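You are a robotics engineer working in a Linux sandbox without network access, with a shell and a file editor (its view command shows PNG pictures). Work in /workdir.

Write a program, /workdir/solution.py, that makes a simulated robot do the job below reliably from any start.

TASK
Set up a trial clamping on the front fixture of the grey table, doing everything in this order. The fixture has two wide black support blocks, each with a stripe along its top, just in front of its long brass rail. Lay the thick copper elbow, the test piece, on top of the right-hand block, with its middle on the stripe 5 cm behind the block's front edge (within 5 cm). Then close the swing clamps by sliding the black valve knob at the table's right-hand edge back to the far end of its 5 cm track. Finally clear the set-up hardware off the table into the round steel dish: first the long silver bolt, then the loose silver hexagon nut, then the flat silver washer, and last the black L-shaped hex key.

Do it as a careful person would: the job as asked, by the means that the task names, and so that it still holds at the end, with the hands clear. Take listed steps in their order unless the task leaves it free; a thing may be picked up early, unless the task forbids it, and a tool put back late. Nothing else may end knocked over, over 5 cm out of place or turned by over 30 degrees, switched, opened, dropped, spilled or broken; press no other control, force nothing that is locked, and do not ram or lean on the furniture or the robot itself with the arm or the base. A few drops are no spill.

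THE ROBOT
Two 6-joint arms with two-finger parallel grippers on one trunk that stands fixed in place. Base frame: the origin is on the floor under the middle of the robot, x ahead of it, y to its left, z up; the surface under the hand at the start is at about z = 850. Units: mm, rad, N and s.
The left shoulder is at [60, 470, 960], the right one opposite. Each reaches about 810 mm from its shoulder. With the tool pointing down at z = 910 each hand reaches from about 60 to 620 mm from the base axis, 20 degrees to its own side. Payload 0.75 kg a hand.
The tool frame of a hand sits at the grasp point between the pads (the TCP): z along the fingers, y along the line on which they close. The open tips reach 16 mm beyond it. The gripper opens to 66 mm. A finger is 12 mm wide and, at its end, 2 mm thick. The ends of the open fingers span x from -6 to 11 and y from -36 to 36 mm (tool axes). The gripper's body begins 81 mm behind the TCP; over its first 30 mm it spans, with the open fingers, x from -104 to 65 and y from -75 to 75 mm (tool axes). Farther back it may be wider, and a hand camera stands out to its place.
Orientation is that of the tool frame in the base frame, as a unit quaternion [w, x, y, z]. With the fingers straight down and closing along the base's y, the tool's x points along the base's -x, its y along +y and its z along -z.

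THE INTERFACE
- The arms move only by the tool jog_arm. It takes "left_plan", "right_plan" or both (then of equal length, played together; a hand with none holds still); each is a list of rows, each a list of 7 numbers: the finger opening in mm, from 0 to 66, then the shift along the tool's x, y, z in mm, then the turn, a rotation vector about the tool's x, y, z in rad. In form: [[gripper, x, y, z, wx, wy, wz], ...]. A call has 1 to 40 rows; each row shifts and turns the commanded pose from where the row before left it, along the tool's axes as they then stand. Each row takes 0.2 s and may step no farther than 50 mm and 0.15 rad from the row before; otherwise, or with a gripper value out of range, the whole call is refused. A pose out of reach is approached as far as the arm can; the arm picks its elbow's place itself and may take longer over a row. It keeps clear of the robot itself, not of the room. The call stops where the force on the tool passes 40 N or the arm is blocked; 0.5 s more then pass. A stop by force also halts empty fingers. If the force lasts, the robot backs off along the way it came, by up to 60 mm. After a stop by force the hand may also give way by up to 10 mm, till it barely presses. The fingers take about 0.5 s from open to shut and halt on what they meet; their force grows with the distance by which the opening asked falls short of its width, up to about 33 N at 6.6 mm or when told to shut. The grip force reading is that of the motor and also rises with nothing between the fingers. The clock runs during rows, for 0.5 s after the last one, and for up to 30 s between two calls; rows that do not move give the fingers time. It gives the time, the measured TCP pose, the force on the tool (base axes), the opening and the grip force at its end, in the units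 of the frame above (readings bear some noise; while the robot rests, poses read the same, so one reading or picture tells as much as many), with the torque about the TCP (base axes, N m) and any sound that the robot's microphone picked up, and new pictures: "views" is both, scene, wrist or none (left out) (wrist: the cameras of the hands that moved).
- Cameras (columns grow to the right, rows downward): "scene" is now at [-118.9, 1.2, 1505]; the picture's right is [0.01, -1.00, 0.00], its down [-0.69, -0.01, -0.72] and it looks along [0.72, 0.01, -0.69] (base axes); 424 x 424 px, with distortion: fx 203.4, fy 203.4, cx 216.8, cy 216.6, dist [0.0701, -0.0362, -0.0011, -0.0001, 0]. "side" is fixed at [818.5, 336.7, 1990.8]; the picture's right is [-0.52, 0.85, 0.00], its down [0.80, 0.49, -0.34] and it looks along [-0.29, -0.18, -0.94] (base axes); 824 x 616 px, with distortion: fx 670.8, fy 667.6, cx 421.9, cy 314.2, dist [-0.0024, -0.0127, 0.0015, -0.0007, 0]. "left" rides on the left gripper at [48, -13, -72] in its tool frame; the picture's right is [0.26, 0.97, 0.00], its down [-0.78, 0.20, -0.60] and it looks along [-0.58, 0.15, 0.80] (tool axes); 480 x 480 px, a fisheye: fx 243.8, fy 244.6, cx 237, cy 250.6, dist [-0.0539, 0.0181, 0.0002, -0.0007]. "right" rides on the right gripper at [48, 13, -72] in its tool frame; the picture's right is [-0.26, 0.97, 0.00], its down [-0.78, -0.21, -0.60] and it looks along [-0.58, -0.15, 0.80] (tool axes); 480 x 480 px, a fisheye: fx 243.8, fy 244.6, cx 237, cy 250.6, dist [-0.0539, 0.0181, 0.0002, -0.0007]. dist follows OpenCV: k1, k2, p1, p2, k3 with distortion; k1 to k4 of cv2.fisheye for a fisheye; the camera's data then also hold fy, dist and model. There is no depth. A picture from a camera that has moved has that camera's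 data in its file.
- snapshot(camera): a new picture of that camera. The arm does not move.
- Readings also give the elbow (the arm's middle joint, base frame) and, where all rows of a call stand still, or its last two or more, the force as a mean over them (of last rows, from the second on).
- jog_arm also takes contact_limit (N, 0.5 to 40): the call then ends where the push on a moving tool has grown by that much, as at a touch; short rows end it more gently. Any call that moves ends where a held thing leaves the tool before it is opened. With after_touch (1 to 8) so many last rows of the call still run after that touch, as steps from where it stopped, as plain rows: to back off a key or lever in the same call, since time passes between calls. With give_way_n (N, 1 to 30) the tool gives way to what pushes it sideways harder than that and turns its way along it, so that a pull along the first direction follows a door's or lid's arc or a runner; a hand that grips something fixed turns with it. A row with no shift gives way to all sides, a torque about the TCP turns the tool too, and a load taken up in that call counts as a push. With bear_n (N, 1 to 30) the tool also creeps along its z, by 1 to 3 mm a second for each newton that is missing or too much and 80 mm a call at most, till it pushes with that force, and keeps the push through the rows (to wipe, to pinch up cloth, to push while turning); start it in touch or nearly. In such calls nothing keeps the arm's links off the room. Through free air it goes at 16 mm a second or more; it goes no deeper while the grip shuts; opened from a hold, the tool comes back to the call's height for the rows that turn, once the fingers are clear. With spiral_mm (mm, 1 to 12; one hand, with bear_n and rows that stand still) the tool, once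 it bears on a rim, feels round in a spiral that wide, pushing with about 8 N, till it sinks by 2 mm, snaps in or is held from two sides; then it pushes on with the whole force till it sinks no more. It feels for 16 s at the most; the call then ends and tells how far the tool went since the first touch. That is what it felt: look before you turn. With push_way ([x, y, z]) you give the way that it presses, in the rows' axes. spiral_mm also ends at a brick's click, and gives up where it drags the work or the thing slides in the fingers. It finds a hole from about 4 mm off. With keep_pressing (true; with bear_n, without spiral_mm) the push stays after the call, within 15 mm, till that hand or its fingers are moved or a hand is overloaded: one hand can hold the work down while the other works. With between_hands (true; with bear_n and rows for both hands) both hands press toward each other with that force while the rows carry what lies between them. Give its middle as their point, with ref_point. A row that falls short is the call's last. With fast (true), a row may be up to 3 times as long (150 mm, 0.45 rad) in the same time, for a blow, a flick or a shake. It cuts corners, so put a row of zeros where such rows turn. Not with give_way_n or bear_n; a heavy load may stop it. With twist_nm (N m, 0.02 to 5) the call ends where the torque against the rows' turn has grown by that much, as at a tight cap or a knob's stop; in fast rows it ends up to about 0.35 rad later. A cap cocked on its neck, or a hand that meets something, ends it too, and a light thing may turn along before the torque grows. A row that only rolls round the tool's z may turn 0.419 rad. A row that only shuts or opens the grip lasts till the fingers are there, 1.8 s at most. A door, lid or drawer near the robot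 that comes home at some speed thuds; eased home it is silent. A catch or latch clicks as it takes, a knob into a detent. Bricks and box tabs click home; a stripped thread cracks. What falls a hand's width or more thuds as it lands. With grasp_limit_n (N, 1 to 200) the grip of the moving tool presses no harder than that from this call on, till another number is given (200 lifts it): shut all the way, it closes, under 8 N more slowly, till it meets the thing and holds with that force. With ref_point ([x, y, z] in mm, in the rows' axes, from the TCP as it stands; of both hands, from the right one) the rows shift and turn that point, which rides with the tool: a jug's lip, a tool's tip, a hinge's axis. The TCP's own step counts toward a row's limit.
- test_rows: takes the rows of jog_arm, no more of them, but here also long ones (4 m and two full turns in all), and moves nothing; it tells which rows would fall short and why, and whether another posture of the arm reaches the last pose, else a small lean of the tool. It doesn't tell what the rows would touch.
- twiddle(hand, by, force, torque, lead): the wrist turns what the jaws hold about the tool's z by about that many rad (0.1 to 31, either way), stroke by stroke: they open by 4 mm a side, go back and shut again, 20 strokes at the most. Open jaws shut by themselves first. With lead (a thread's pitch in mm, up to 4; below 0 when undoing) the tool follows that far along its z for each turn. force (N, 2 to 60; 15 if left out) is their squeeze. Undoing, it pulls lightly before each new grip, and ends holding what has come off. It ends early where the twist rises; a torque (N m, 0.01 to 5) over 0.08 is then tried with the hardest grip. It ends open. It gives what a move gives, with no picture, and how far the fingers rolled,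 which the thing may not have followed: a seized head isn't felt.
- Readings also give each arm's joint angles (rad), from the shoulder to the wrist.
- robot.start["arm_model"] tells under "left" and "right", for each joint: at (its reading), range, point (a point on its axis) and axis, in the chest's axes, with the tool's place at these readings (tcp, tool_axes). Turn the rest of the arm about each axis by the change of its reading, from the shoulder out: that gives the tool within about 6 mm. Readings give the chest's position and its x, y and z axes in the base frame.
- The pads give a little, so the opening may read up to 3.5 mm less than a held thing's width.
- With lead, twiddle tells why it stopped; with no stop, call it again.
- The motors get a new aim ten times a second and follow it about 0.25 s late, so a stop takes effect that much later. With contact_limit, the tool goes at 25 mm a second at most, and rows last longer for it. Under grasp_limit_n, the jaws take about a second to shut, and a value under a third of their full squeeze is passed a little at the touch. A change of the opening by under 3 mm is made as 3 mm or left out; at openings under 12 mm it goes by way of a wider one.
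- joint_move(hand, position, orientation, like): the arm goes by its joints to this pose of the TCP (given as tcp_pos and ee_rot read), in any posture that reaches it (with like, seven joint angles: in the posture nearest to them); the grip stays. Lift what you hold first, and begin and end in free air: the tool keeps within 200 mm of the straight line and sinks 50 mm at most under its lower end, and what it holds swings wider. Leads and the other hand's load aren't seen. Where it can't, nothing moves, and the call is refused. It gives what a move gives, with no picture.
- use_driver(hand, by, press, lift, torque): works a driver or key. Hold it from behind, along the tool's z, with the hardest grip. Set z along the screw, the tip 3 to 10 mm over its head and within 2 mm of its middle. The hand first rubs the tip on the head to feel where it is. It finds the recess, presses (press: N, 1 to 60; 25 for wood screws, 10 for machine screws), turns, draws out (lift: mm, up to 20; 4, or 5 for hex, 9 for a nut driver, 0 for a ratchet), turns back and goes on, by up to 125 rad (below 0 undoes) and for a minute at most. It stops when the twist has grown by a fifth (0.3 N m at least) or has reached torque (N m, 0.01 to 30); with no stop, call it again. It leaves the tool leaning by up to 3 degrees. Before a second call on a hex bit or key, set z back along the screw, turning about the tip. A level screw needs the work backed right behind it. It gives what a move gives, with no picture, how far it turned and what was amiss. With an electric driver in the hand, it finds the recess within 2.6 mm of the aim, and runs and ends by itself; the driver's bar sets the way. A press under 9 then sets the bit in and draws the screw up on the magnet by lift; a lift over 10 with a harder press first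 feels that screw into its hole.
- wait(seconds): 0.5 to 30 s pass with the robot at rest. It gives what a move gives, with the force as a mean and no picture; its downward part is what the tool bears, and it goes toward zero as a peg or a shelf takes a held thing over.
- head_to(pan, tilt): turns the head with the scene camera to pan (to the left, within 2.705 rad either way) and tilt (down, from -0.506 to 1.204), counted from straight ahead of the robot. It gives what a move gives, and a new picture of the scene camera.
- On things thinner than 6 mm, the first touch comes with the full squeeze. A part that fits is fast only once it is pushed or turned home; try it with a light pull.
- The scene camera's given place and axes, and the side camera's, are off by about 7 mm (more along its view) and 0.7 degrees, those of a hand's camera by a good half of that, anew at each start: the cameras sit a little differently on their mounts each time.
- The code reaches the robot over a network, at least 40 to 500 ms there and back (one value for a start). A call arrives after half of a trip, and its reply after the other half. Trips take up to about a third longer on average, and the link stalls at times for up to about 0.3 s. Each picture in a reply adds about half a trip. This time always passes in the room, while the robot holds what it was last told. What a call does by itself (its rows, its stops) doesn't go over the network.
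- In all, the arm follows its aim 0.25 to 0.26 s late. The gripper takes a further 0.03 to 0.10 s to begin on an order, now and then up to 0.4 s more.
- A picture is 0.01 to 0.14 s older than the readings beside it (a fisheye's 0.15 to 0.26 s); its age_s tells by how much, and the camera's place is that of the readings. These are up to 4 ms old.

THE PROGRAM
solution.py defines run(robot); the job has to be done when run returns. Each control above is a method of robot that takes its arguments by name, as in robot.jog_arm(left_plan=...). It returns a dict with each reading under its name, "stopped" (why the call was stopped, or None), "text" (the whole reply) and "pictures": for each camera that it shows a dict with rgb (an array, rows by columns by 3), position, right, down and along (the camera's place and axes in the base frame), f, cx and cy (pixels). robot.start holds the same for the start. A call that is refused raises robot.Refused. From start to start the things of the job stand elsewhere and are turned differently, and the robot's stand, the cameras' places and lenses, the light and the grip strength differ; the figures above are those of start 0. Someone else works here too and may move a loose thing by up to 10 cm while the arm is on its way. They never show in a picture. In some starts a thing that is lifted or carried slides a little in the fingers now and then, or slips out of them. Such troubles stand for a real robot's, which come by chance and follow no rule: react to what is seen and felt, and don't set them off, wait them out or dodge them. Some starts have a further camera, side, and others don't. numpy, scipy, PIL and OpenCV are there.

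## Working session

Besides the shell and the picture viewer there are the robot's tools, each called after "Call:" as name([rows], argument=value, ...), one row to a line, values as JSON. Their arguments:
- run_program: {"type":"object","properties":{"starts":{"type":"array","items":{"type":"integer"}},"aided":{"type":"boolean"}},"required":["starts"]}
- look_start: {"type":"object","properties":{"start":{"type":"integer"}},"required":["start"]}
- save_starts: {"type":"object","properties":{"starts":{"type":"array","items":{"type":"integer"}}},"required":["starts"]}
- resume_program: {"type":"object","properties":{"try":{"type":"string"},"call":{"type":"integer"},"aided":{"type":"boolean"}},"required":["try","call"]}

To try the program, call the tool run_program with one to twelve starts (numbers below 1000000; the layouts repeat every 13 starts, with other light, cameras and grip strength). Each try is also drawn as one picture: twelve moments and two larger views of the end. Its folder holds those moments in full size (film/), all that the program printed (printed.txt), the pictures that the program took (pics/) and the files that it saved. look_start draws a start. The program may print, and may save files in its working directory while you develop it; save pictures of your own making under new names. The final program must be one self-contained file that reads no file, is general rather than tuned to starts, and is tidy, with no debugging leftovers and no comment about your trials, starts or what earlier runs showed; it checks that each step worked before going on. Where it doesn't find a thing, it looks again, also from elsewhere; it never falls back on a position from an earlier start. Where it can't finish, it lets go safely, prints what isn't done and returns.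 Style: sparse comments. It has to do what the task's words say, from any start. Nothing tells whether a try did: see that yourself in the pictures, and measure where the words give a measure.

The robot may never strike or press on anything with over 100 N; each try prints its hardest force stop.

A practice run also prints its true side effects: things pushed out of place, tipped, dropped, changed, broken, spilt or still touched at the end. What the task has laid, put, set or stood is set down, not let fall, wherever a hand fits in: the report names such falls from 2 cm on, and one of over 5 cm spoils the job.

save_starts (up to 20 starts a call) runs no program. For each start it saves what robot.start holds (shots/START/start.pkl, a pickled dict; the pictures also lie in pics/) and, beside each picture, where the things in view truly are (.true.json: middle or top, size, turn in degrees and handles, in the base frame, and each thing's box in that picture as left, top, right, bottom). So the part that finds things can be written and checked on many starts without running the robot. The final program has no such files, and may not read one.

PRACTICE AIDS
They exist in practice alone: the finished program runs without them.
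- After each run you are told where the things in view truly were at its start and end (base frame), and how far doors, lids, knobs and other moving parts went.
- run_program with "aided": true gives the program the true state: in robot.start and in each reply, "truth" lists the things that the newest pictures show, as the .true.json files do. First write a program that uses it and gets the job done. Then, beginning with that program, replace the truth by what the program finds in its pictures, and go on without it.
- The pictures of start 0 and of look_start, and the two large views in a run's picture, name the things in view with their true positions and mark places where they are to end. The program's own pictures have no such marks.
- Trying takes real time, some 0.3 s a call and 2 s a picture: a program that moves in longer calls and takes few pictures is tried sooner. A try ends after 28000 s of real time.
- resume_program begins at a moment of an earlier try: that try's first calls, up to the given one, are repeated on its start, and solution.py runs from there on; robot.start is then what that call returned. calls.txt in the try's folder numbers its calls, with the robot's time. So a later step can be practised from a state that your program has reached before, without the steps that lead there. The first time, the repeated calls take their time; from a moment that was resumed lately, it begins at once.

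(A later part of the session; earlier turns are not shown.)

View /workdir/v/a.png

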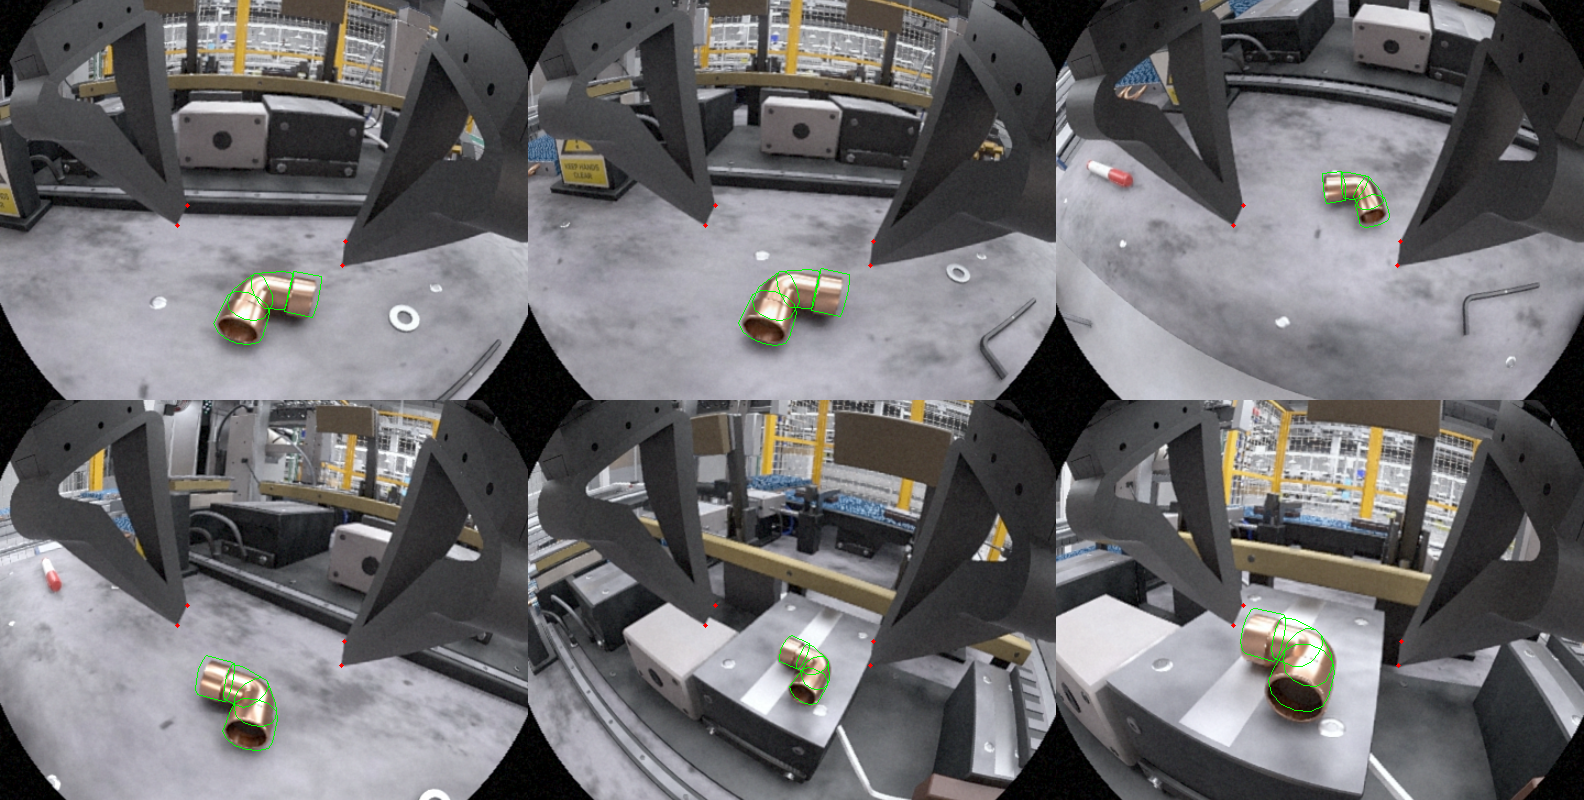

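```bash
cd /workdir && ls && wc -l src/*.py && cat src/p1_geom.py src/p2_view.py
```

```text
build.sh
dev
pics
runs
shots
solution.py
src
src_v1
start0
v
  106 src/p1_geom.py
   96 src/p2_view.py
   89 src/p3_map.py
  129 src/p4_table.py
  203 src/p5_things.py
  227 src/p6_arm.py
  158 src/p7_plan.py
  475 src/p8_job.py
 1483 total
"""Trial clamping: lay the elbow on the block, close the clamps, clear the hardware into the dish.

All planning is done in the table's frame (mm): origin at the front right corner of its top,
x to the back, y to the left, z up. Hand pictures are aligned with a map of the table top that
is built during the run, which tells where the soft arms truly are.
"""
import itertools

import cv2
import numpy as np
from scipy.optimize import least_squares
from scipy.spatial.transform import Rotation

X, Y, Z = np.eye(3)
DOWN = np.diag([-1.0, 1.0, -1.0])


class Trouble(Exception):
    """A step that cannot be carried out."""


class Missing(Trouble):
    """A thing that shows nowhere."""


class Mishap(Trouble):
    """A miss or a bump, after which the step can be tried again."""


class Slip(Mishap):
    """The load has left the fingers."""


# ---------------------------------------------------------------- geometry

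def rot(v):
    return Rotation.from_rotvec(v).as_matrix()


def rotvec(R):
    return Rotation.from_matrix(R).as_rotvec()


def about(axis, angle):
    K, a = np.cross(np.eye(3), axis), np.asarray(angle, float)[..., None, None]
    return np.eye(3) + np.sin(a) * K + (1 - np.cos(a)) * (K @ K)


def rz(a):
    return about(Z, a)


def ry(a):
    return about(Y, a)


def frame(p=(0, 0, 0), R=np.eye(3)):
    T = np.zeros(np.broadcast_shapes(np.shape(p)[:-1], np.shape(R)[:-2]) + (4, 4))
    T[..., :3, :3], T[..., :3, 3], T[..., 3, 3] = R, p, 1
    return T


def apply(T, pts):
    return np.asarray(pts, float) @ np.swapaxes(T[..., :3, :3], -1, -2) + T[..., None, :3, 3]


def shifted(T, d):
    T = T.copy()
    T[..., :3, 3] += d
    return T


def blend(A, B, s):
    """Poses at the fractions s of the straight way from A to B."""
    s = np.asarray(s, float)[..., None]
    return frame(A[:3, 3] + s * (B[:3, 3] - A[:3, 3]), A[:3, :3] @ rot(s * rotvec(A[:3, :3].T @ B[:3, :3])))


def gap(A, B):
    return np.linalg.norm(A[:3, 3] - B[:3, 3]), np.linalg.norm(rotvec(A[:3, :3].T @ B[:3, :3]))


def line(A, B, step):
    """Poses on the straight way from A to B, without A."""
    far, turn = gap(A, B)
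    n = int(max(far / step, turn / 0.1)) + 1
    return blend(A, B, np.arange(1, n + 1) / n)


def twist(A, B):
    """Shift and turn that lead from A to B."""
    return np.concatenate([B[..., :3, 3] - A[:3, 3], rotvec(B[..., :3, :3] @ A[:3, :3].T)], -1)


def pointing(heading, lean):
    """Tool orientation with the fingers down, swung by lean towards the heading."""
    return rz(heading) @ ry(-np.asarray(lean)) @ DOWN


def corners(*spans):
    return np.array(list(itertools.product(*spans)), float)


def circle(r, z=0.0, n=24):
    a = np.arange(n) * 2 * np.pi / n
    return np.c_[r * np.cos(a), r * np.sin(a), np.full(n, z)]


# ---------------------------------------------------------------- pictures

# One finger in the tool frame, y counted outwards from its gripping face.
FINGER = np.array([[7.6, 0, 16], [-2.5, 0, 16], [7.6, 1.5, 16], [-2.5, 1.5, 16], [18, 6, -38], [19, 22, -38],
                   [-29, 8, -54], [-29, 28, -54], [27, 6, -50], [27, 26, -50], [27, 7, -58], [27, 27, -58],
                   [20, 9, -70], [20, 32, -70], [-29, 9, -70], [-29, 32, -70]], float)


def on_finger(pts, side, opening):
    return np.asarray(pts, float) * [1, side, 1] + [0, side * opening / 2, 0]


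def blur(img, sigma):
    return cv2.GaussianBlur(img, (0, 0), sigma)


class Grid:
    """A level raster; rows run along x and columns along y."""

    def __init__(self, x0, x1, y0, y1, res, z=0.0):
        self.origin, self.res, self.z = np.array([x0, y0], float), res, z
        x, y = np.meshgrid(np.arange(x0, x1, res), np.arange(y0, y1, res), indexing="ij")
        self.pts = np.dstack([x, y, np.full(x.shape, z)]).astype(np.float32)

    @classmethod
    def around(cls, xy, reach, res, z=0.0):
        return cls(xy[0] - reach, xy[0] + reach, xy[1] - reach, xy[1] + reach, res, z)


class View:
    """A picture together with the pose of its camera."""

    def __init__(self, pic, base):
        self.pic = pic
        u, _, v = np.linalg.svd(np.array([pic["right"], pic["down"], pic["along"]], float).T)
        self.pose = base @ frame(pic["position"], u @ v)
        self.rgb = np.asarray(pic["rgb"], np.float32)
        self.grey = np.log(self.rgb.mean(2) + 12)
        self.free = np.ones(self.grey.shape, np.uint8)
        self.sure = self.shows_dish = False

    @property
    def eye(self):
        return self.pose[:3, 3]

    def pixels(self, pts, pose=None):
        pose = self.pose if pose is None else pose
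        x, y, z = np.moveaxis((pts - pose[:3, 3]) @ pose[:3, :3], -1, 0)
        pic, k = self.pic, self.pic["dist"]
        if pic["model"] == "fisheye":
            r = np.hypot(x, y) + 1e-6
            a = np.arctan2(r, z)
            s = a * a
            scale = a * (1 + s * (k[0] + s * (k[1] + s * (k[2] + s * k[3])))) / r
            x, y, seen = x * scale, y * scale, a < 1.08
        else:
            z = np.maximum(z, np.hypot(x, y) / 1.6)
            x, y = x / z, y / z
            s = x * x + y * y
            scale, seen = 1 + s * (k[0] + s * (k[1] + s * k[4])), s < 2.0
            x, y = (x * scale + 2 * k[2] * x * y + k[3] * (s + 2 * x * x),
                    y * scale + 2 * k[3] * x * y + k[2] * (s + 2 * y * y))
        return np.stack([pic["f"] * x + pic["cx"], pic["fy"] * y + pic["cy"]], -1), seen

    def sample(self, img, pts, pose=None):
        uv = self.pixels(pts, pose)[0].astype(np.float32)
        return cv2.remap(img, uv[..., 0], uv[..., 1], cv2.INTER_LINEAR, borderMode=cv2.BORDER_REPLICATE)

    def flat(self, pts, img=None, free=None):
        """The picture at a raster of points, and which of them it shows."""
        uv, seen = self.pixels(pts)
        u, v = uv[..., 0].astype(np.float32), uv[..., 1].astype(np.float32)
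        seen = seen & (cv2.remap(self.free if free is None else free, u, v, cv2.INTER_NEAREST) > 0)
        return cv2.remap(self.grey if img is None else img, u, v, cv2.INTER_LINEAR), seen

    def cover(self, mask, pts, margin=3):
        """Blanks the outline of a convex body in mask."""
        s = np.linspace(0, 1, 7)[:, None, None, None]
        uv, seen = self.pixels((s * pts + (1 - s) * pts[:, None]).reshape(-1, 3))
        if seen.any():
            hull = cv2.convexHull(np.clip(uv, -500, 1500).astype(np.int32))
            cv2.fillConvexPoly(mask, hull, 0)
            cv2.polylines(mask, [hull], True, 0, 2 * margin)

    def hide_hand(self, tool, opening):
        for side in (-1, 1):
            for part in (FINGER[:8], FINGER[4:]):
                self.cover(self.free, apply(tool, on_finger(part, side, opening)), 4)
        self.free[int(0.88 * len(self.free)):] = 0

    def footprint(self, pts):
        """How many mm of a level surface one pixel covers at these points."""
        d = np.linalg.norm(pts - self.eye, axis=-1)
        return d / self.pic["f"] * np.sqrt(d / np.maximum(self.eye[2] - pts[..., 2], 1))
```

```bash
cd /workdir && cat src/p3_map.py src/p4_table.py
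```

```text
# ---------------------------------------------------------------- map of the table top

class TableMap:
    """The stains of the table top at three scales, merged from the views so far."""

    SCALES = (6.0, 3.0, 1.5)
    AREA = (0, 312, 0, 1215)

    def __init__(self):
        self.grids = [Grid(*self.AREA, res) for res in self.SCALES]
        self.total = [np.zeros(g.pts.shape[:2], np.float32) for g in self.grids]
        self.weight = [np.zeros(g.pts.shape[:2], np.float32) for g in self.grids]

    @staticmethod
    def pattern(view, pts, res, free):
        """Band-passed top view with even contrast, and how far each cell can be trusted."""
        size = view.footprint(pts)
        img, seen = view.flat(pts, blur(view.grey, float(np.clip(0.4 * res / size.min(), 0.4, 6))), free)
        steep = view.eye[2] / np.linalg.norm(pts - view.eye, axis=-1)
        on_top = (pts[..., 0] > 8) & (pts[..., 1] > 8) & (pts[..., 0] < 303) & (pts[..., 1] < 1205)
        mask = (seen & on_top & (steep > 0.35)).astype(np.float32)

        def mean(a, sigma):
            return blur(a * mask, sigma) / (blur(mask, sigma) + 1e-4)

        band = mean(img, 0.9) - mean(img, 3.5)
        band /= np.sqrt(mean(band * band, 4) + 0.012 ** 2)
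        inner = np.clip(2.5 * blur(mask, 2) - 1.5, 0, 1) * mask
        return band * mask, (inner / (1 + (size / res) ** 2)).astype(np.float32)

    def add(self, view, free):
        for g, total, weight in zip(self.grids, self.total, self.weight):
            band, trust = self.pattern(view, g.pts, g.res, free)
            total += band * trust ** 2
            weight += trust ** 2

    def reference(self, level, view):
        g = self.grids[level]
        middle = view.eye[1] + view.eye[2] * view.pose[1, 2]
        reach = 1.9 * view.eye[2] + 40
        cols = slice(*np.clip((np.array([middle - reach, middle + reach]) / g.res).astype(int), 0, None))
        weight = self.weight[level][:, cols]
        return g.pts[:, cols], self.total[level][:, cols] / (weight + 1e-6), np.sqrt(np.minimum(weight, 1))

    def slide(self, view, free, reach):
        """Moves the camera level with the table to where its picture fits best."""
        res = self.SCALES[0]
        pts, ref, known = self.reference(0, view)
        n = int(reach / res) + 1
        x0, y0 = pts[0, 0, :2] - n * res
        wide = Grid(x0, x0 + (len(pts) + 2 * n - 0.5) * res, y0, y0 + (pts.shape[1] + 2 * n - 0.5) * res, res)
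        band, trust = self.pattern(view, wide.pts, res, free)
        fit = cv2.matchTemplate(band * trust, ref * known, cv2.TM_CCORR)
        view.pose[:2, 3] -= (np.array(np.unravel_index(fit.argmax(), fit.shape)) - n) * res

    def align(self, view, mask_for, spread):
        """Corrects the view's pose, whose covariance is spread; returns the fit and its information."""
        start, prior = view.pose.copy(), np.linalg.inv(spread)
        self.slide(view, mask_for(view), 10 + 3 * np.sqrt(np.trace(spread[:2, :2]) + 4e4 * np.trace(spread[3:, 3:])))
        match, info = 0.0, None
        for level, res in enumerate(self.SCALES):
            pts, ref, known = self.reference(level, view)
            free = mask_for(view)
            for _ in range(12):
                band, trust = self.pattern(view, pts, res, free)
                w = trust * known
                use = w > 0.01
                if use.sum() < 60:
                    return 0.0, None
                slope = np.dstack(np.gradient(band, res))[use]
                ref_slope = np.dstack(np.gradient(ref, res))[use]
                w, a, b, ray = w[use], band[use], ref[use], pts[use] - view.eye

                def motion(g):
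                    g = np.c_[g, -np.sum(g * ray[:, :2], 1) / ray[:, 2]]
                    return np.c_[g, np.cross(ray, g)]

                if level < 2:
                    match = np.sum(w * a * b) / np.sqrt(np.sum(w * a * a) * np.sum(w * b * b))
                w = w / (1 + (a - b) ** 2) / 12
                J, K = motion((slope + ref_slope) / 2), motion(ref_slope)
                info = J.T @ (J * w[:, None])
                step = np.linalg.solve(info + prior, K.T @ (w * (a - b)) - prior @ twist(start, view.pose))
                view.pose = frame(view.eye + step[:3], rot(step[3:]) @ view.pose[:3, :3])
                if np.linalg.norm(step * [1, 1, 1, 200, 200, 200]) < 0.06 * res or view.eye[2] < 30:
                    break
        return match, info


# ---------------------------------------------------------------- the table and its fixture

TABLE_HEIGHT, PLATE_HEIGHT, BLOCK_HEIGHT = 850.0, 12.0, 90.0
SCREW_HEADS = corners((55, 205), 85 + 210 * np.arange(6), (-2.5,))  # where their glints seem to lie
BLOCK = np.array([[406, 577], [503, 628], [0, 90]], float)
KNOB = np.array([[290, 318], [32, 81], [14, 54]], float)
KNOB_TRAVEL = 50.0
PAD_FRONT = 485.0  # the closing clamp comes down behind this x

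FIXED = [corners(*box) for box in (
    ((257, 400), (13, 99), (0, 13)), ((270, 400), (16, 97), (0, 21)),  # valve
    ((278, 355), (100, 160), (0, 15)), ((258, 355), (160, 232), (0, 15)), ((285, 355), (232, 262), (0, 24)),  # hoses
    ((311, 340), (255, 985), (0, 24)),  # guide rail
    ((355, 625), (235, 1000), (0, 12)),  # base plate
    ((385, 577), (300, 420), (0, 90)), ((400, 577), (420, 503), (0, 72)),  # manifold and its hose
    BLOCK, ((400, 485), (628, 735), (0, 90)), ((393, 577), (812, 920), (0, 90)),
    ((582, 700), (235, 1215), (0, 150)),  # brass rail and clamps
    ((254, 312), (885, 1020), (0, 108)),  # warning sign
    ((280, 700), (1000, 1215), (0, 108)), ((420, 700), (-200, 235), (0, 150)))]


def edge(a, b, light, dark, n):
    """Points along an edge, each with the ways to its light and to its dark side."""
    return np.stack(np.broadcast_arrays(np.linspace(a, b, n), light, dark), 1)


def contrast(view, img, edges, poses, width):
    """For each pose of a body, how clearly the picture shows its edges (-1 to 1)."""
    light, dark = (view.flat(apply(poses, edges[:, 0] + width * edges[:, k]), img) for k in (1, 2))
    return (np.tanh((light[0] - dark[0]) / 0.25) * (light[1] & dark[1])).mean(-1)


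def level_poses(xs, ys, yaws):
    c = corners(xs, ys, yaws)
    return frame(c * [1, 1, 0], rz(c[:, 2]))


TABLE_EDGES = np.concatenate([
    edge((0, 30, 0), (0, 1150, 0), X, -Z, 14),
    edge((312, 270, 0), (312, 860, 0), -X, Z, 10),
    edge((380, 235, 0), (600, 235, 0), -Y, Y, 8),
    edge((257, 25, 0), (257, 90, 0), -X, X, 4),
    edge((265, 99, 10), (390, 99, 10), Y, -Y, 4),
    edge((406, 515, 90), (406, 615, 90), X, -Z, 6),
    edge((403, 629, 30), (403, 629, 80), Y, -Y, 4),
    edge((393, 822, 90), (393, 910, 90), X, -Z, 4),
    edge((256, 895, 0), (256, 1010, 0), -X, X, 4)])


BLOCK_EDGES = np.concatenate([
    edge((406, 510, 90), (406, 620, 90), X, -Z, 16),
    edge((412, 503, 90), (540, 503, 90), Y, -Y, 10),
    edge((410, 552.5, 90), (520, 552.5, 90), Y, -Y, 10),
    edge((410, 577.5, 90), (520, 577.5, 90), -Y, Y, 10)])
KNOB_EDGES = np.concatenate([edge((290, 36, 54), (290, 77, 54), X, -Z, 10),
                             edge((290, 36, 14), (290, 77, 14), -X, Z, 10)])


def find_block(view):
    """How far the block seems shifted from where the view expects it, and the fit."""
    best = np.zeros(3)
    for step, n, width in ((2.0, 10, 3.0), (0.5, 6, 1.0)):
        shifts = best + step * corners(*[np.arange(-n, n + 1)] * 3)
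        fit = contrast(view, blur(view.grey, 0.8), BLOCK_EDGES, frame(shifts), width)
        i = np.argmax(fit - np.sum(shifts ** 2, 1) / 8000)
        best = shifts[i]
    return best, fit[i]


def find_knob(view):
    """How far the knob stands from the near end of its track, and the fit."""
    travel = np.arange(-8, KNOB_TRAVEL + 8, 0.5)
    fit = contrast(view, view.grey, KNOB_EDGES, frame(travel[:, None] * X), 2.0)
    return travel[fit > 0.95 * fit.max() - 0.01].mean(), fit.max()


def find_table(view):
    """The table's pose in the frame of the view (origin at the height of its top), and the fit."""
    img, middle = blur(view.grey, 1.0), frame((-300, -500, 0))
    poses = level_poses(np.arange(420, 800, 12), np.arange(-500, 950, 12), (0,))
    found = []
    for yaw in np.arange(-0.4, 0.41, 0.04):
        turned = poses @ frame(R=rz(yaw)) @ middle
        fit = contrast(view, img, TABLE_EDGES, turned, 11)
        found.append((fit.max(), turned[fit.argmax()]))
    pose = max(found, key=lambda f: f[0])[1]
    steps = np.arange(-14, 15, 2)
    near = pose @ np.linalg.inv(middle) @ level_poses(steps, steps, np.arange(-0.04, 0.041, 0.005)) @ middle
    fit = contrast(view, view.grey, TABLE_EDGES, near, 5)
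    return near[fit.argmax()], fit.max()


def settle_on_screws(view):
    """Corrects a far view's pose with the bright screw heads of the top; returns how many fit."""
    spots = blur(view.grey, 0.6) - blur(view.grey, 2.0)
    middle, steps = np.array([130, 500, 0]), np.arange(-24, 25, 2.5)
    poses = level_poses(steps, steps, np.arange(-0.028, 0.03, 0.008))
    trials = np.concatenate([apply(poses, (SCREW_HEADS - middle) * scale) + middle
                             for scale in np.arange(0.96, 1.041, 0.01)])
    glint, seen = view.flat(trials, spots)
    guesses = trials[(np.clip(glint, -0.03, 0.08) * seen).sum(1).argmax()]
    patch = Grid.around((0, 0), 7, 0.5).pts
    heads, seen_at = [], []
    for head, guess in zip(SCREW_HEADS, guesses):
        img, seen = view.flat(patch + guess, spots)
        if seen.all() and img.max() > 0.025:
            w = np.maximum(img - img.max() / 2, 0)
            heads.append(head)
            seen_at.append(view.pixels(guess + np.tensordot(w, patch, 2) / w.sum())[0])
    if len(heads) < 4:
        return 0
    start, heads = view.pose, np.array(heads)
    spread = np.array([7, 7, 7, 0.012, 0.012, 0.012, 20, 20, 0.02])

    def moved(p):
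        p = p * spread
        return frame((p[6], p[7], 0), rz(p[8])) @ start @ frame(p[:3], rot(p[3:6]))

    def misfit(p, tolerance):
        off = (view.pixels(heads, moved(p))[0] - seen_at).ravel() / 0.25
        return np.r_[off / np.sqrt(1 + (off / tolerance) ** 2), p]

    best = np.zeros(9)
    for tolerance in (30, 6, 2.5):
        best = least_squares(misfit, best, args=(tolerance,)).x
    view.pose = moved(best)
    return int((np.linalg.norm(view.pixels(heads)[0] - seen_at, axis=1) < 0.8).sum())
```

```bash
cd /workdir && cat src/p5_things.py src/p6_arm.py
```

```text
# ---------------------------------------------------------------- the loose things

def rod(a, b, r):
    """Hull points of a level cylinder."""
    a, b = np.array(a, float), np.array(b, float)
    ring = circle(r, n=12)[:, :2] @ [np.cross(Z, b - a) / np.linalg.norm(b - a), Z]
    return np.r_[a + ring, b + ring]


def sprinkle(pts):
    """Points some 8 mm apart around the foot of a convex part."""
    hull = cv2.convexHull(pts[:, :2].astype(np.float32))[:, 0]
    ring = np.r_[hull, hull[:1]]
    run = np.r_[0, np.cumsum(np.linalg.norm(np.diff(ring, axis=0), axis=1))]
    s = np.linspace(0, run[-1], int(run[-1] / 8) + 1, endpoint=False)
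    return np.c_[np.interp(s, run, ring[:, 0]), np.interp(s, run, ring[:, 1]), np.zeros(len(s))]


def brightness(view):
    return view.grey


def tints(view):
    """How far red exceeds blue and green in each pixel, beyond the picture's cast."""
    r, g, b = np.moveaxis(np.log(blur(view.rgb, 0.7) + 12), -1, 0)
    return r - b - np.median(r - b), r - g - np.median(r - g)


def coppery(view):
    warm, red = tints(view)
    return np.clip(np.minimum(np.minimum(warm, 2.6 * red), 5 * (warm - red) + 0.1), 0, 0.35) * 2


def reddish(view):
    warm, red = tints(view)
    return np.clip(np.minimum(red - 0.35, 2 * (1.25 * red - warm)), 0, 0.3) * 2


class Kind:
    """How a thing looks (convex parts with their shade, painted in order) and how it is gripped.

    A grip is x, y, heading of the hand, its greatest lean and a cost, in the thing's own frame.
    """

    def __init__(self, name, parts, level, period, res, enough, grips=(), width=0, channel=brightness, flips=(1,),
                 solid=None):
        self.name, self.parts, self.level, self.period = name, parts, level, period
        self.res, self.enough, self.channel, self.flips = res, enough, channel, flips
        self.grips, self.width = np.array(grips, float), width
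        self.solid = solid or [p for p, shade in parts if shade]
        body = np.concatenate(self.solid)
        self.radius, self.height = np.hypot(*body.T[:2]).max(), body[:, 2].max()
        self.foot = np.concatenate([sprinkle(p) for p in self.solid])


BEND = rod((7, -7, 12.5), (7.5, -6.5, 12.5), 11)
ELBOW = Kind("copper elbow",
             [(rod((11.5, 8, 12.5), (11.5, 24, 12.5), 12.5), 1), (rod((-8, -11.5, 12.5), (-24, -11.5, 12.5), 12.5), 1),
              (np.r_[rod((11.5, 8, 12.5), (11.5, 2, 12.5), 11), BEND], 1),
              (np.r_[rod((-8, -11.5, 12.5), (-2, -11.5, 12.5), 11), BEND], 1)],
             level=12.5, period=2 * np.pi, res=2.0, enough=0.5, width=25, channel=coppery,
             grips=[(11.5, 17, -np.pi / 2, 0.8, 0), (-17, -11.5, 0, 0.8, 0),
                    (11.5, 17, np.pi / 2, 0.5, 0), (-17, -11.5, np.pi, 0.5, 0)])
BOLT = Kind("bolt", [(rod((-22, 0, 8.5), (29, 0, 8.5), 3.7), 1), (corners((-29, -22), (-5.5, 5.5), (16.5,)), 1)],
            level=8.5, period=2 * np.pi, res=1.5, enough=0.6, width=10,
            grips=[(x, 0, a, lean, ((x + 3) / 14) ** 2) for x in (-3, 6, 15) for a, lean in ((0, 0.4), (np.pi, 0.6))],
            solid=[rod((-22, 0, 8.5), (29, 0, 8.5), 5), corners((-29, -22), (-10, 10), (17,))])
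NUT = Kind("nut", [(circle(9.3, 8, 6), 1), (circle(4.2, 8), 0)],
           level=8, period=np.pi / 3, res=1.0, enough=0.7, width=17,
           grips=[(0, 0, i * np.pi / 15, 0.5, (0, 1.5, 3, 3, 1.5)[i % 5]) for i in range(30)])
WASHER = Kind("washer", [(circle(12, 2.5), 1), (circle(6.3, 2.5), 0)],
              level=2.5, period=0, res=1.0, enough=0.6, width=24,
              grips=[(0, 0, a, 0.3, 0) for a in np.arange(16) * np.pi / 8])
KEY = Kind("hex key", [(rod((-48, -15, 2.7), (40, -15, 2.7), 2.9), -1), (rod((39, -15, 2.7), (45, -9, 2.7), 2.9), -1),
                       (rod((45, -10, 2.7), (45, 18, 2.7), 2.9), -1)],
           level=2.7, period=2 * np.pi, res=1.75, enough=0.6, width=6, flips=(1, -1),
           grips=[(x, -15, a, 0.5, ((x - 10) / 14) ** 2) for x in (10, -4, 24, -18) for a in (0, np.pi)])
PEN = Kind("marker pen", [(rod((-67, 0, 9), (-20, 0, 9), 9), 1), (rod((59, 0, 9), (67, 0, 9), 8), 1)],
           level=9, period=2 * np.pi, res=2.5, enough=0.4, channel=reddish, solid=[rod((-69, 0, 9), (69, 0, 9), 11)])
WANTED = (ELBOW, WASHER, NUT, BOLT, KEY)


class Sighting:
    def __init__(self, kind, xy, yaw, flip, score=0.0, blur_mm=9.0, floor=0.0):
        self.kind, self.xy, self.yaw, self.flip = kind, np.array(xy, float), yaw, flip
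        self.score, self.blur_mm, self.floor = score, blur_mm, floor
        self.pose = frame(np.r_[self.xy, floor], rz(yaw))
        self.foot = kind.foot * [1, flip, 1]

    def near(self, other):
        far, turn = gap(self.pose, other.pose)
        return far < 8 and turn < 0.35 and self.flip == other.flip

    def parts(self, pose=None):
        """Its convex parts, filled down to where it lies."""
        parts = [p * [1, self.flip, 1] for p in self.kind.solid]
        return [apply(self.pose if pose is None else pose, np.r_[p, p * [1, 1, 0]]) for p in parts]


def slopes(view, kind, grid, free):
    """Top view's gradient with its length levelled off, so that faint edges count too."""
    size = view.footprint(grid.pts).min()
    img, seen = view.flat(grid.pts, blur(kind.channel(view), max(0.4 * grid.res / size, 0.3)), free)
    g = np.dstack(np.gradient(blur(img, 0.6 * kind.res / grid.res), grid.res))
    seen = cv2.erode(seen.astype(np.uint8), np.ones((3, 3))) * (grid.pts[..., :2].min(-1) > -kind.level)
    return (g * (seen / np.sqrt((g * g).sum(-1) + 0.05 ** 2))[..., None]).astype(np.float32)


def outline(kind, yaw, flip, res, slant):
    """Gradient of the thing's painted top view, as seen from a direction with this slant."""
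    n = int((kind.radius + 0.6 * kind.height * np.linalg.norm(slant)) / res) + 3
    img = np.zeros((4 * (2 * n + 1),) * 2, np.float32)
    for pts, shade in kind.parts:
        pts = (pts * [1, flip, 1]) @ rz(yaw).T
        xy = ((pts[:, :2] + (pts[:, 2:] - kind.level) * slant) / res + n) * 4 + 1.5
        cv2.fillConvexPoly(img, cv2.convexHull(np.round(xy[:, ::-1] * 8).astype(np.int32)), shade, shift=3)
    g = np.dstack(np.gradient(cv2.resize(img, (2 * n + 1,) * 2, interpolation=cv2.INTER_AREA)))
    return (g / np.linalg.norm(g, axis=-1).sum()).astype(np.float32)


def match(view, kind, grid, free, turns, slant):
    """Best score at each cell of the grid, and the turn (yaw, flip) that gives it."""
    field = slopes(view, kind, grid, free)
    best, which = np.full(field.shape[:2], -1, np.float32), np.zeros(field.shape[:2], int)
    for i, (yaw, flip) in enumerate(turns):
        kernel = outline(kind, yaw, flip, grid.res, slant)
        score = sum(cv2.filter2D(field[..., k], -1, kernel[..., k], borderType=cv2.BORDER_CONSTANT) for k in (0, 1))
        which[score > best] = i
        best = np.maximum(best, score)
    return best, which


def refine(view, seen, free):
    """The best fit close to an earlier sighting."""
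    kind, level = seen.kind, seen.kind.level + seen.floor
    grid = Grid.around(seen.xy, kind.radius + kind.height + 12, min(kind.res / 2, 0.8), level)
    slant = (seen.xy - view.eye[:2]) / (view.eye[2] - level)
    n = 12 if kind is ELBOW else 6 if kind.period else 0
    yaws = seen.yaw + np.arange(-n, n + 1) / kind.radius * (1.5 if kind is ELBOW else 0.8)
    turns = [(yaw, seen.flip) for yaw in (np.r_[yaws, yaws + np.pi] if kind is BOLT else yaws)]
    score, which = match(view, kind, grid, free, turns, slant)
    score[np.linalg.norm(grid.pts[..., :2] - seen.xy, axis=-1) > 10] = -1
    at = np.unravel_index(score.argmax(), score.shape)
    return Sighting(kind, grid.pts[at][:2], *turns[which[at]], float(score[at]),
                    float(view.footprint(grid.pts[at])), seen.floor)


EDGE_LINE = 6.0  # the table's bright edge looks like a rod


def spot(view, kind, area, free, floor=0.0):
    """The likeliest place of a thing within an area (x0, x1, y0, y1), if there is any."""
    grid = Grid(*area, kind.res, kind.level + floor)
    n = max(int(kind.period * kind.radius / 4), 1)
    turns = [(kind.period * i / n, flip) for i in range(n) for flip in kind.flips]
    score, which = match(view, kind, grid, free, turns, np.zeros(2))
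    score[grid.pts[..., :2].min(-1) < EDGE_LINE] = -1
    found = []
    while len(found) < 3 and score.max() > 0.6 * kind.enough:
        at = np.unravel_index(score.argmax(), score.shape)
        xy = grid.pts[at][:2]
        found.append(refine(view, Sighting(kind, xy, *turns[which[at]], floor=floor), free))
        score[np.linalg.norm(grid.pts[..., :2] - xy, axis=-1) < 0.6 * kind.radius + 6] = -1
    return max((s for s in found if s.xy.min() > EDGE_LINE), key=lambda s: s.score, default=None)


DISH_RIM, DISH_HEIGHT, DISH_FLOOR, FLOOR_HEIGHT = 74.5, 42.0, 63.0, 12.0


def find_dish(view, area):
    """Middle of the dish by the circles of its rim and its floor, and the fit."""
    rings = np.r_[circle(DISH_RIM, DISH_HEIGHT, 36), circle(DISH_FLOOR, FLOOR_HEIGHT, 36)]
    out = np.r_[circle(1, 0, 36), circle(1, 0, 36)]
    along = np.cross(Z, out)
    for res in (4.0, 1.0):
        places = Grid(*area, res).pts.reshape(-1, 1, 3)
        width = max(0.7 * res, 1.5, 0.6 * view.footprint(places[len(places) // 2, 0]))
        img = blur(view.grey, float(np.clip(0.4 * width / view.footprint(places).min(), 0.4, 3)))

        def step(way):
            (a, seen_a), (b, seen_b) = (view.flat(places + rings + s * width * way, img) for s in (-1, 1))
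            return np.tanh(abs(a - b) / 0.15) * (seen_a & seen_b)

        fit = (step(out) - step(along)).mean(1)
        x, y = places[fit.argmax(), 0, :2]
        area = (x - 6, x + 6, y - 6, y + 6)
    return np.array([x, y], float), float(fit.max())


def brass_on_floor(view, dish, grid):
    """Which cells of a grid on the dish's floor show brass, and which the view shows at all."""
    pts = grid.pts + np.r_[dish, 0].astype(np.float32)
    r, g, b = np.moveaxis(np.log(view.rgb + 12), -1, 0)
    yellow, seen = view.flat(pts, blur((r + g) / 2 - b, 0.6))
    at_rim = pts + (view.eye - pts) * (DISH_HEIGHT - grid.z) / (view.eye[2] - grid.z)
    seen &= np.linalg.norm(at_rim[..., :2] - dish, axis=-1) < DISH_RIM - 2
    seen &= np.linalg.norm(grid.pts[..., :2], axis=-1) < DISH_FLOOR - 3
    if not seen.any():
        return seen, seen
    yellow = yellow - cv2.medianBlur(np.clip(100 + 200 * yellow, 0, 255).astype(np.uint8), 21) / 200 + 0.5
    return yellow > max(0.07, 0.3 * yellow[seen].max()), seen


# ---------------------------------------------------------------- the arms

UPPER_ARM, FOREARM, HAND = np.array([60.0, 0, 300]), 300.0, 200.0
EASY = np.array([[-2.0, -1.3, 0.85, -1.5, 0.55, -2.2], [2.0, 1.0, 2.6, 1.5, 1.85, 2.2]])
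LIMIT = np.array([[-2.6, -1.7, 0.42, -2.7, 0.25, -2.95], [2.6, 1.19, 2.95, 2.7, 2.12, 2.95]])
FINGER_EDGES = np.concatenate([edge((7.6, 1.7, 16), (14.2, 13.8, -14), Y, -Y, 10)[1:],
                               edge((-2.2, 0, 16), (-12.5, 2.8, -14), -X, X, 10)[1:],
                               edge((6, 0.3, 16), (-1, 0.3, 16), Z, -Z, 5)])


def forward(q):
    """Tool pose in the shoulder's frame for six joint angles."""
    q = np.moveaxis(q, -1, 0)
    upper = rz(q[0]) @ ry(q[1])
    fore = upper @ ry(q[2])
    tool = fore @ rz(q[3]) @ ry(q[4]) @ rz(q[5])
    return frame(upper @ UPPER_ARM + FOREARM * fore[..., 2] + HAND * tool[..., 2], tool)


def inverse(T):
    x, y, z = np.moveaxis(T[..., :3, 3] - HAND * T[..., :3, 2], -1, 0)
    upper, crank = np.linalg.norm(UPPER_ARM), np.arctan2(UPPER_ARM[0], UPPER_ARM[2])
    bend = np.arccos(np.clip((x * x + y * y + z * z - upper ** 2 - FOREARM ** 2) / (2 * upper * FOREARM), -1, 1))
    waist = np.arctan2(y, x)
    rise = np.arctan2(np.hypot(x, y), z) - np.arctan2(FOREARM * np.sin(bend), upper + FOREARM * np.cos(bend))
    M = np.swapaxes(rz(waist) @ ry(rise + bend), -1, -2) @ T[..., :3, :3]
    return np.stack([waist, rise - crank, bend + crank, np.arctan2(M[..., 1, 2], M[..., 0, 2]),
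                     np.arccos(np.clip(M[..., 2, 2], -1, 1)), np.arctan2(M[..., 2, 1], -M[..., 2, 0])], -1)


def play(q):
    """How far the joints rest from their aim after turning up, and after turning down."""
    T = forward(q)
    out = np.linalg.norm((T[:3, 3] - HAND * T[:3, 2])[:2]) / 400 - 1
    return np.array([[-3, 3.4 + 8.8 * out, -3.7, -3.5, -6.6, -4], [2.6, 38 + 34 * out, 16.8, 3.5, 6.6, 4]]) / 1000


class Load:
    """A thing in the fingers, with its pose in the tool's frame."""

    def __init__(self, thing, held):
        self.thing, self.held, self.foot = thing, held, apply(held, thing.foot)


class Arm:
    """One arm. A Kalman filter tracks the errors of its six joint readings and of its stand."""

    def __init__(self, robot, name):
        self.robot, self.name, self.side = robot, name, 1 if name == "left" else -1
        self.shoulder = np.array([60.0, 470 * self.side, 960])
        self.rest = frame((135, 650 * self.side, 1130), pointing(1.2 * self.side, 0))
        self.base = np.eye(4)
        self.error = np.zeros(10)
        self.spread = np.diag([0.03] * 6 + [18, 18, 4, 0.015]) ** 2
        self.grip, self.load, self.parked = 66.0, None, False
        self.take(robot.start)
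        self.aim, self.q_seen = self.q - play(self.q).mean(0), self.q
        self.mount = np.linalg.inv(self.reading) @ View(robot.start["pictures"][name], np.eye(4)).pose
        self.mount_shift, self.finger_views = np.zeros(3), []

    def take(self, reply):
        w, x, y, z = reply[self.name + "_ee_rot"]
        self.reading = frame(reply[self.name + "_tcp_pos"], Rotation.from_quat([x, y, z, w]).as_matrix())
        self.q = inverse(shifted(self.reading, -self.shoulder))
        self.opening, self.reply = reply[self.name + "_opening"], reply

    def stand(self, error):
        return self.base @ frame(self.shoulder + error[..., 6:9], rz(error[..., 9]))

    def pose_at(self, q, error=None):
        error = self.error if error is None else error
        return self.stand(error) @ forward(q + error[..., :6])

    @property
    def pose(self):
        return self.pose_at(self.q)

    @property
    def place(self):
        return self.stand(self.error)[:3, 3]

    def joints(self, poses):
        return inverse(np.linalg.inv(self.stand(self.error)) @ poses) - self.error[:6]

    def strain(self, poses):
        """Zero for easy poses, about one near a limit and infinite beyond."""
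        over = np.maximum((self.joints(poses)[..., None, :] - EASY) / (LIMIT - EASY), 0).max(-2)
        return np.where(over.max(-1) > 1, np.inf, (over ** 2).sum(-1))

    def camera(self, error=None):
        return self.pose_at(self.q, error) @ shifted(self.mount, self.mount_shift)

    def sensitivity(self):
        return twist(self.camera(), self.camera(self.error + 1e-4 * np.eye(10))).T / 1e-4

    def camera_spread(self):
        """Covariance of the camera's pose, grown with the way since the last picture."""
        way = np.abs(self.q - self.q_seen)
        drift = 0.008 ** 2 * (way + 0.3 * way[:3].sum() + 0.03)
        self.spread, self.q_seen = self.spread + np.diag(np.r_[drift, 0.2, 0.2, 0.2, 0]), self.q
        H = self.sensitivity()
        return H @ self.spread @ H.T

    def correct(self, camera, info):
        noise = np.linalg.inv(info + 1e-6 * np.eye(6)) + np.diag([0.3] * 3 + [0.001] * 3) ** 2
        before = self.error
        for _ in range(3):
            H = self.sensitivity()
            gain = self.spread @ H.T @ np.linalg.inv(H @ self.spread @ H.T + noise)
            self.error = before + gain @ (twist(self.camera(), camera) + H @ (self.error - before))
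        self.spread = self.spread - gain @ H @ self.spread

    def view(self):
        """The hand camera's latest picture; the first ones also show where it sits to the fingers."""
        view = View(self.reply["pictures"][self.name], np.eye(4))
        if len(self.finger_views) < 5 and self.load is None and self.opening > 20:
            self.finger_views.append((View(view.pic, np.linalg.inv(self.reading)), self.opening))
            self.find_fingers()
        view.pose = self.camera()
        view.hide_hand(self.pose, self.opening)
        if self.load is not None:
            for part in self.load.thing.parts(self.pose @ self.load.held):
                view.cover(view.free, part, 10)
        return view

    def find_fingers(self):
        best = np.zeros(3)
        for step, n, width in ((1.3, 11, 1.2), (0.3, 6, 0.6)):
            shifts = best + step * corners(*[np.arange(-n, n + 1)] * 3)
            fit = -np.sum(shifts ** 2, 1) / 1500
            for (view, opening), side in itertools.product(self.finger_views, (-1, 1)):
                edges = FINGER_EDGES * [1, side, 1]
                edges[:, 0, 1] += side * opening / 2
                fit = fit + contrast(view, view.grey, edges, frame(-shifts), width)
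            best = shifts[fit.argmax()]
        self.mount_shift = best

    def jog(self, rows, picture=False):
        for i in range(0, len(rows), 40):
            views = "wrist" if picture and i + 40 >= len(rows) else "none"
            self.take(self.robot.jog_arm(**{self.name + "_plan": rows[i:i + 40]}, views=views))
            if self.reply["stopped"]:
                self.aim = self.q - np.clip(0, *play(self.q))
                break
        if self.load is not None and self.opening < 1.0:
            self.load = None
            raise Slip("it slipped out of the fingers")
        return not self.reply["stopped"]

    def still(self, n):
        return [[float(self.grip)] + [0.0] * 6] * n

    def follow(self, path, picture=False, pressing=False):
        """Runs through true poses, aiming past the joints' play; tells whether it ran to the end."""
        lag, last, aimed, rows = self.q - self.aim, self.q, forward(self.aim), []
        for q in self.joints(np.array(path)):
            up, down = play(q)
            lag = np.where(q - last > 3e-4, up, np.where(q - last < -3e-4, down, np.clip(lag, up, down)))
            for pose in line(aimed, forward(q - lag), 45):
                step = np.linalg.inv(aimed) @ pose
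                rows.append([float(v) for v in (self.grip, *step[:3, 3], *rotvec(step[:3, :3]))])
                aimed = pose
            last = q
        self.aim, self.parked = last - lag, False
        done = self.jog(rows + self.still(2 if picture else 1), picture)
        if done and not pressing:
            self.aim = self.q - lag
        return done

    def move(self, goal, step=12, picture=False):
        """Goes straight to the goal; the joints' friction alone can stop a stretched arm on the way."""
        for _ in range(4):
            before = self.pose
            if self.follow(line(before, goal, step), picture):
                return
            if gap(before, self.pose)[0] < 1:
                break
        raise Mishap("the %s arm was stopped" % self.name)

    def steer(self, goal):
        """Moves to the goal and corrects by the readings."""
        for _ in range(3):
            self.move(goal)
            if np.linalg.norm((self.pose - goal)[:2, 3]) < 1.3 and gap(self.pose, goal)[1] < 0.02:
                break

    def feel(self, pose, way, beyond, step=3.0):
        """Edges along the way to the pose and beyond; tells how far past it the hand was held up, if it was."""
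        def reached():
            return (self.pose - pose)[:3, 3] @ way

        asked, lost = reached(), 0.0
        for stage in np.r_[np.arange(-12, asked + 3, -7)[::-1], np.arange(-6, beyond + 0.1, step)]:
            before = reached()
            free = self.follow(line(self.pose, shifted(pose, stage * way), 4), pressing=True)
            short = stage - asked - (reached() - before)
            lost = lost + short if short > step / 4 else 0.0
            asked = stage if free else reached()
            if lost > (0.75 * step if reached() > -7 else 6.5):
                self.follow([self.pose])
                return reached()
        return None

    def set_fingers(self, opening):
        self.grip = opening
        for _ in range(3):
            if self.jog(self.still(3)):
                break

    def park(self):
        """Goes by the joints to the arm's own side, clear of the table and of the head's view."""
        x, y, z, w = Rotation.from_matrix(self.rest[:3, :3]).as_quat()
        self.take(self.robot.joint_move(hand=self.name, position=self.rest[:3, 3].tolist(),
                                        orientation=[float(v) for v in (w, x, y, z)]))
        self.aim, self.parked = inverse(shifted(self.rest, -self.shoulder)), True

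    def links(self):
        """Rough hulls of the arm."""
        q, stand = self.q + self.error[:6], self.stand(self.error)
        tool = self.pose
        knots = [stand[:3, 3] - 100 * Z, stand[:3, 3], apply(stand, [rz(q[0]) @ ry(q[1]) @ UPPER_ARM])[0],
                 tool[:3, 3] - HAND * tool[:3, 2]]
        cube = corners(*[(-50, 50)] * 3)
        return [np.r_[a + cube, b + cube] for a, b in zip(knots, knots[1:])] + [
            apply(tool, np.r_[corners((-104, 70), (-75, 75), (-200, -70)), corners((-10, 10), (-40, 40), (20,))])]
```

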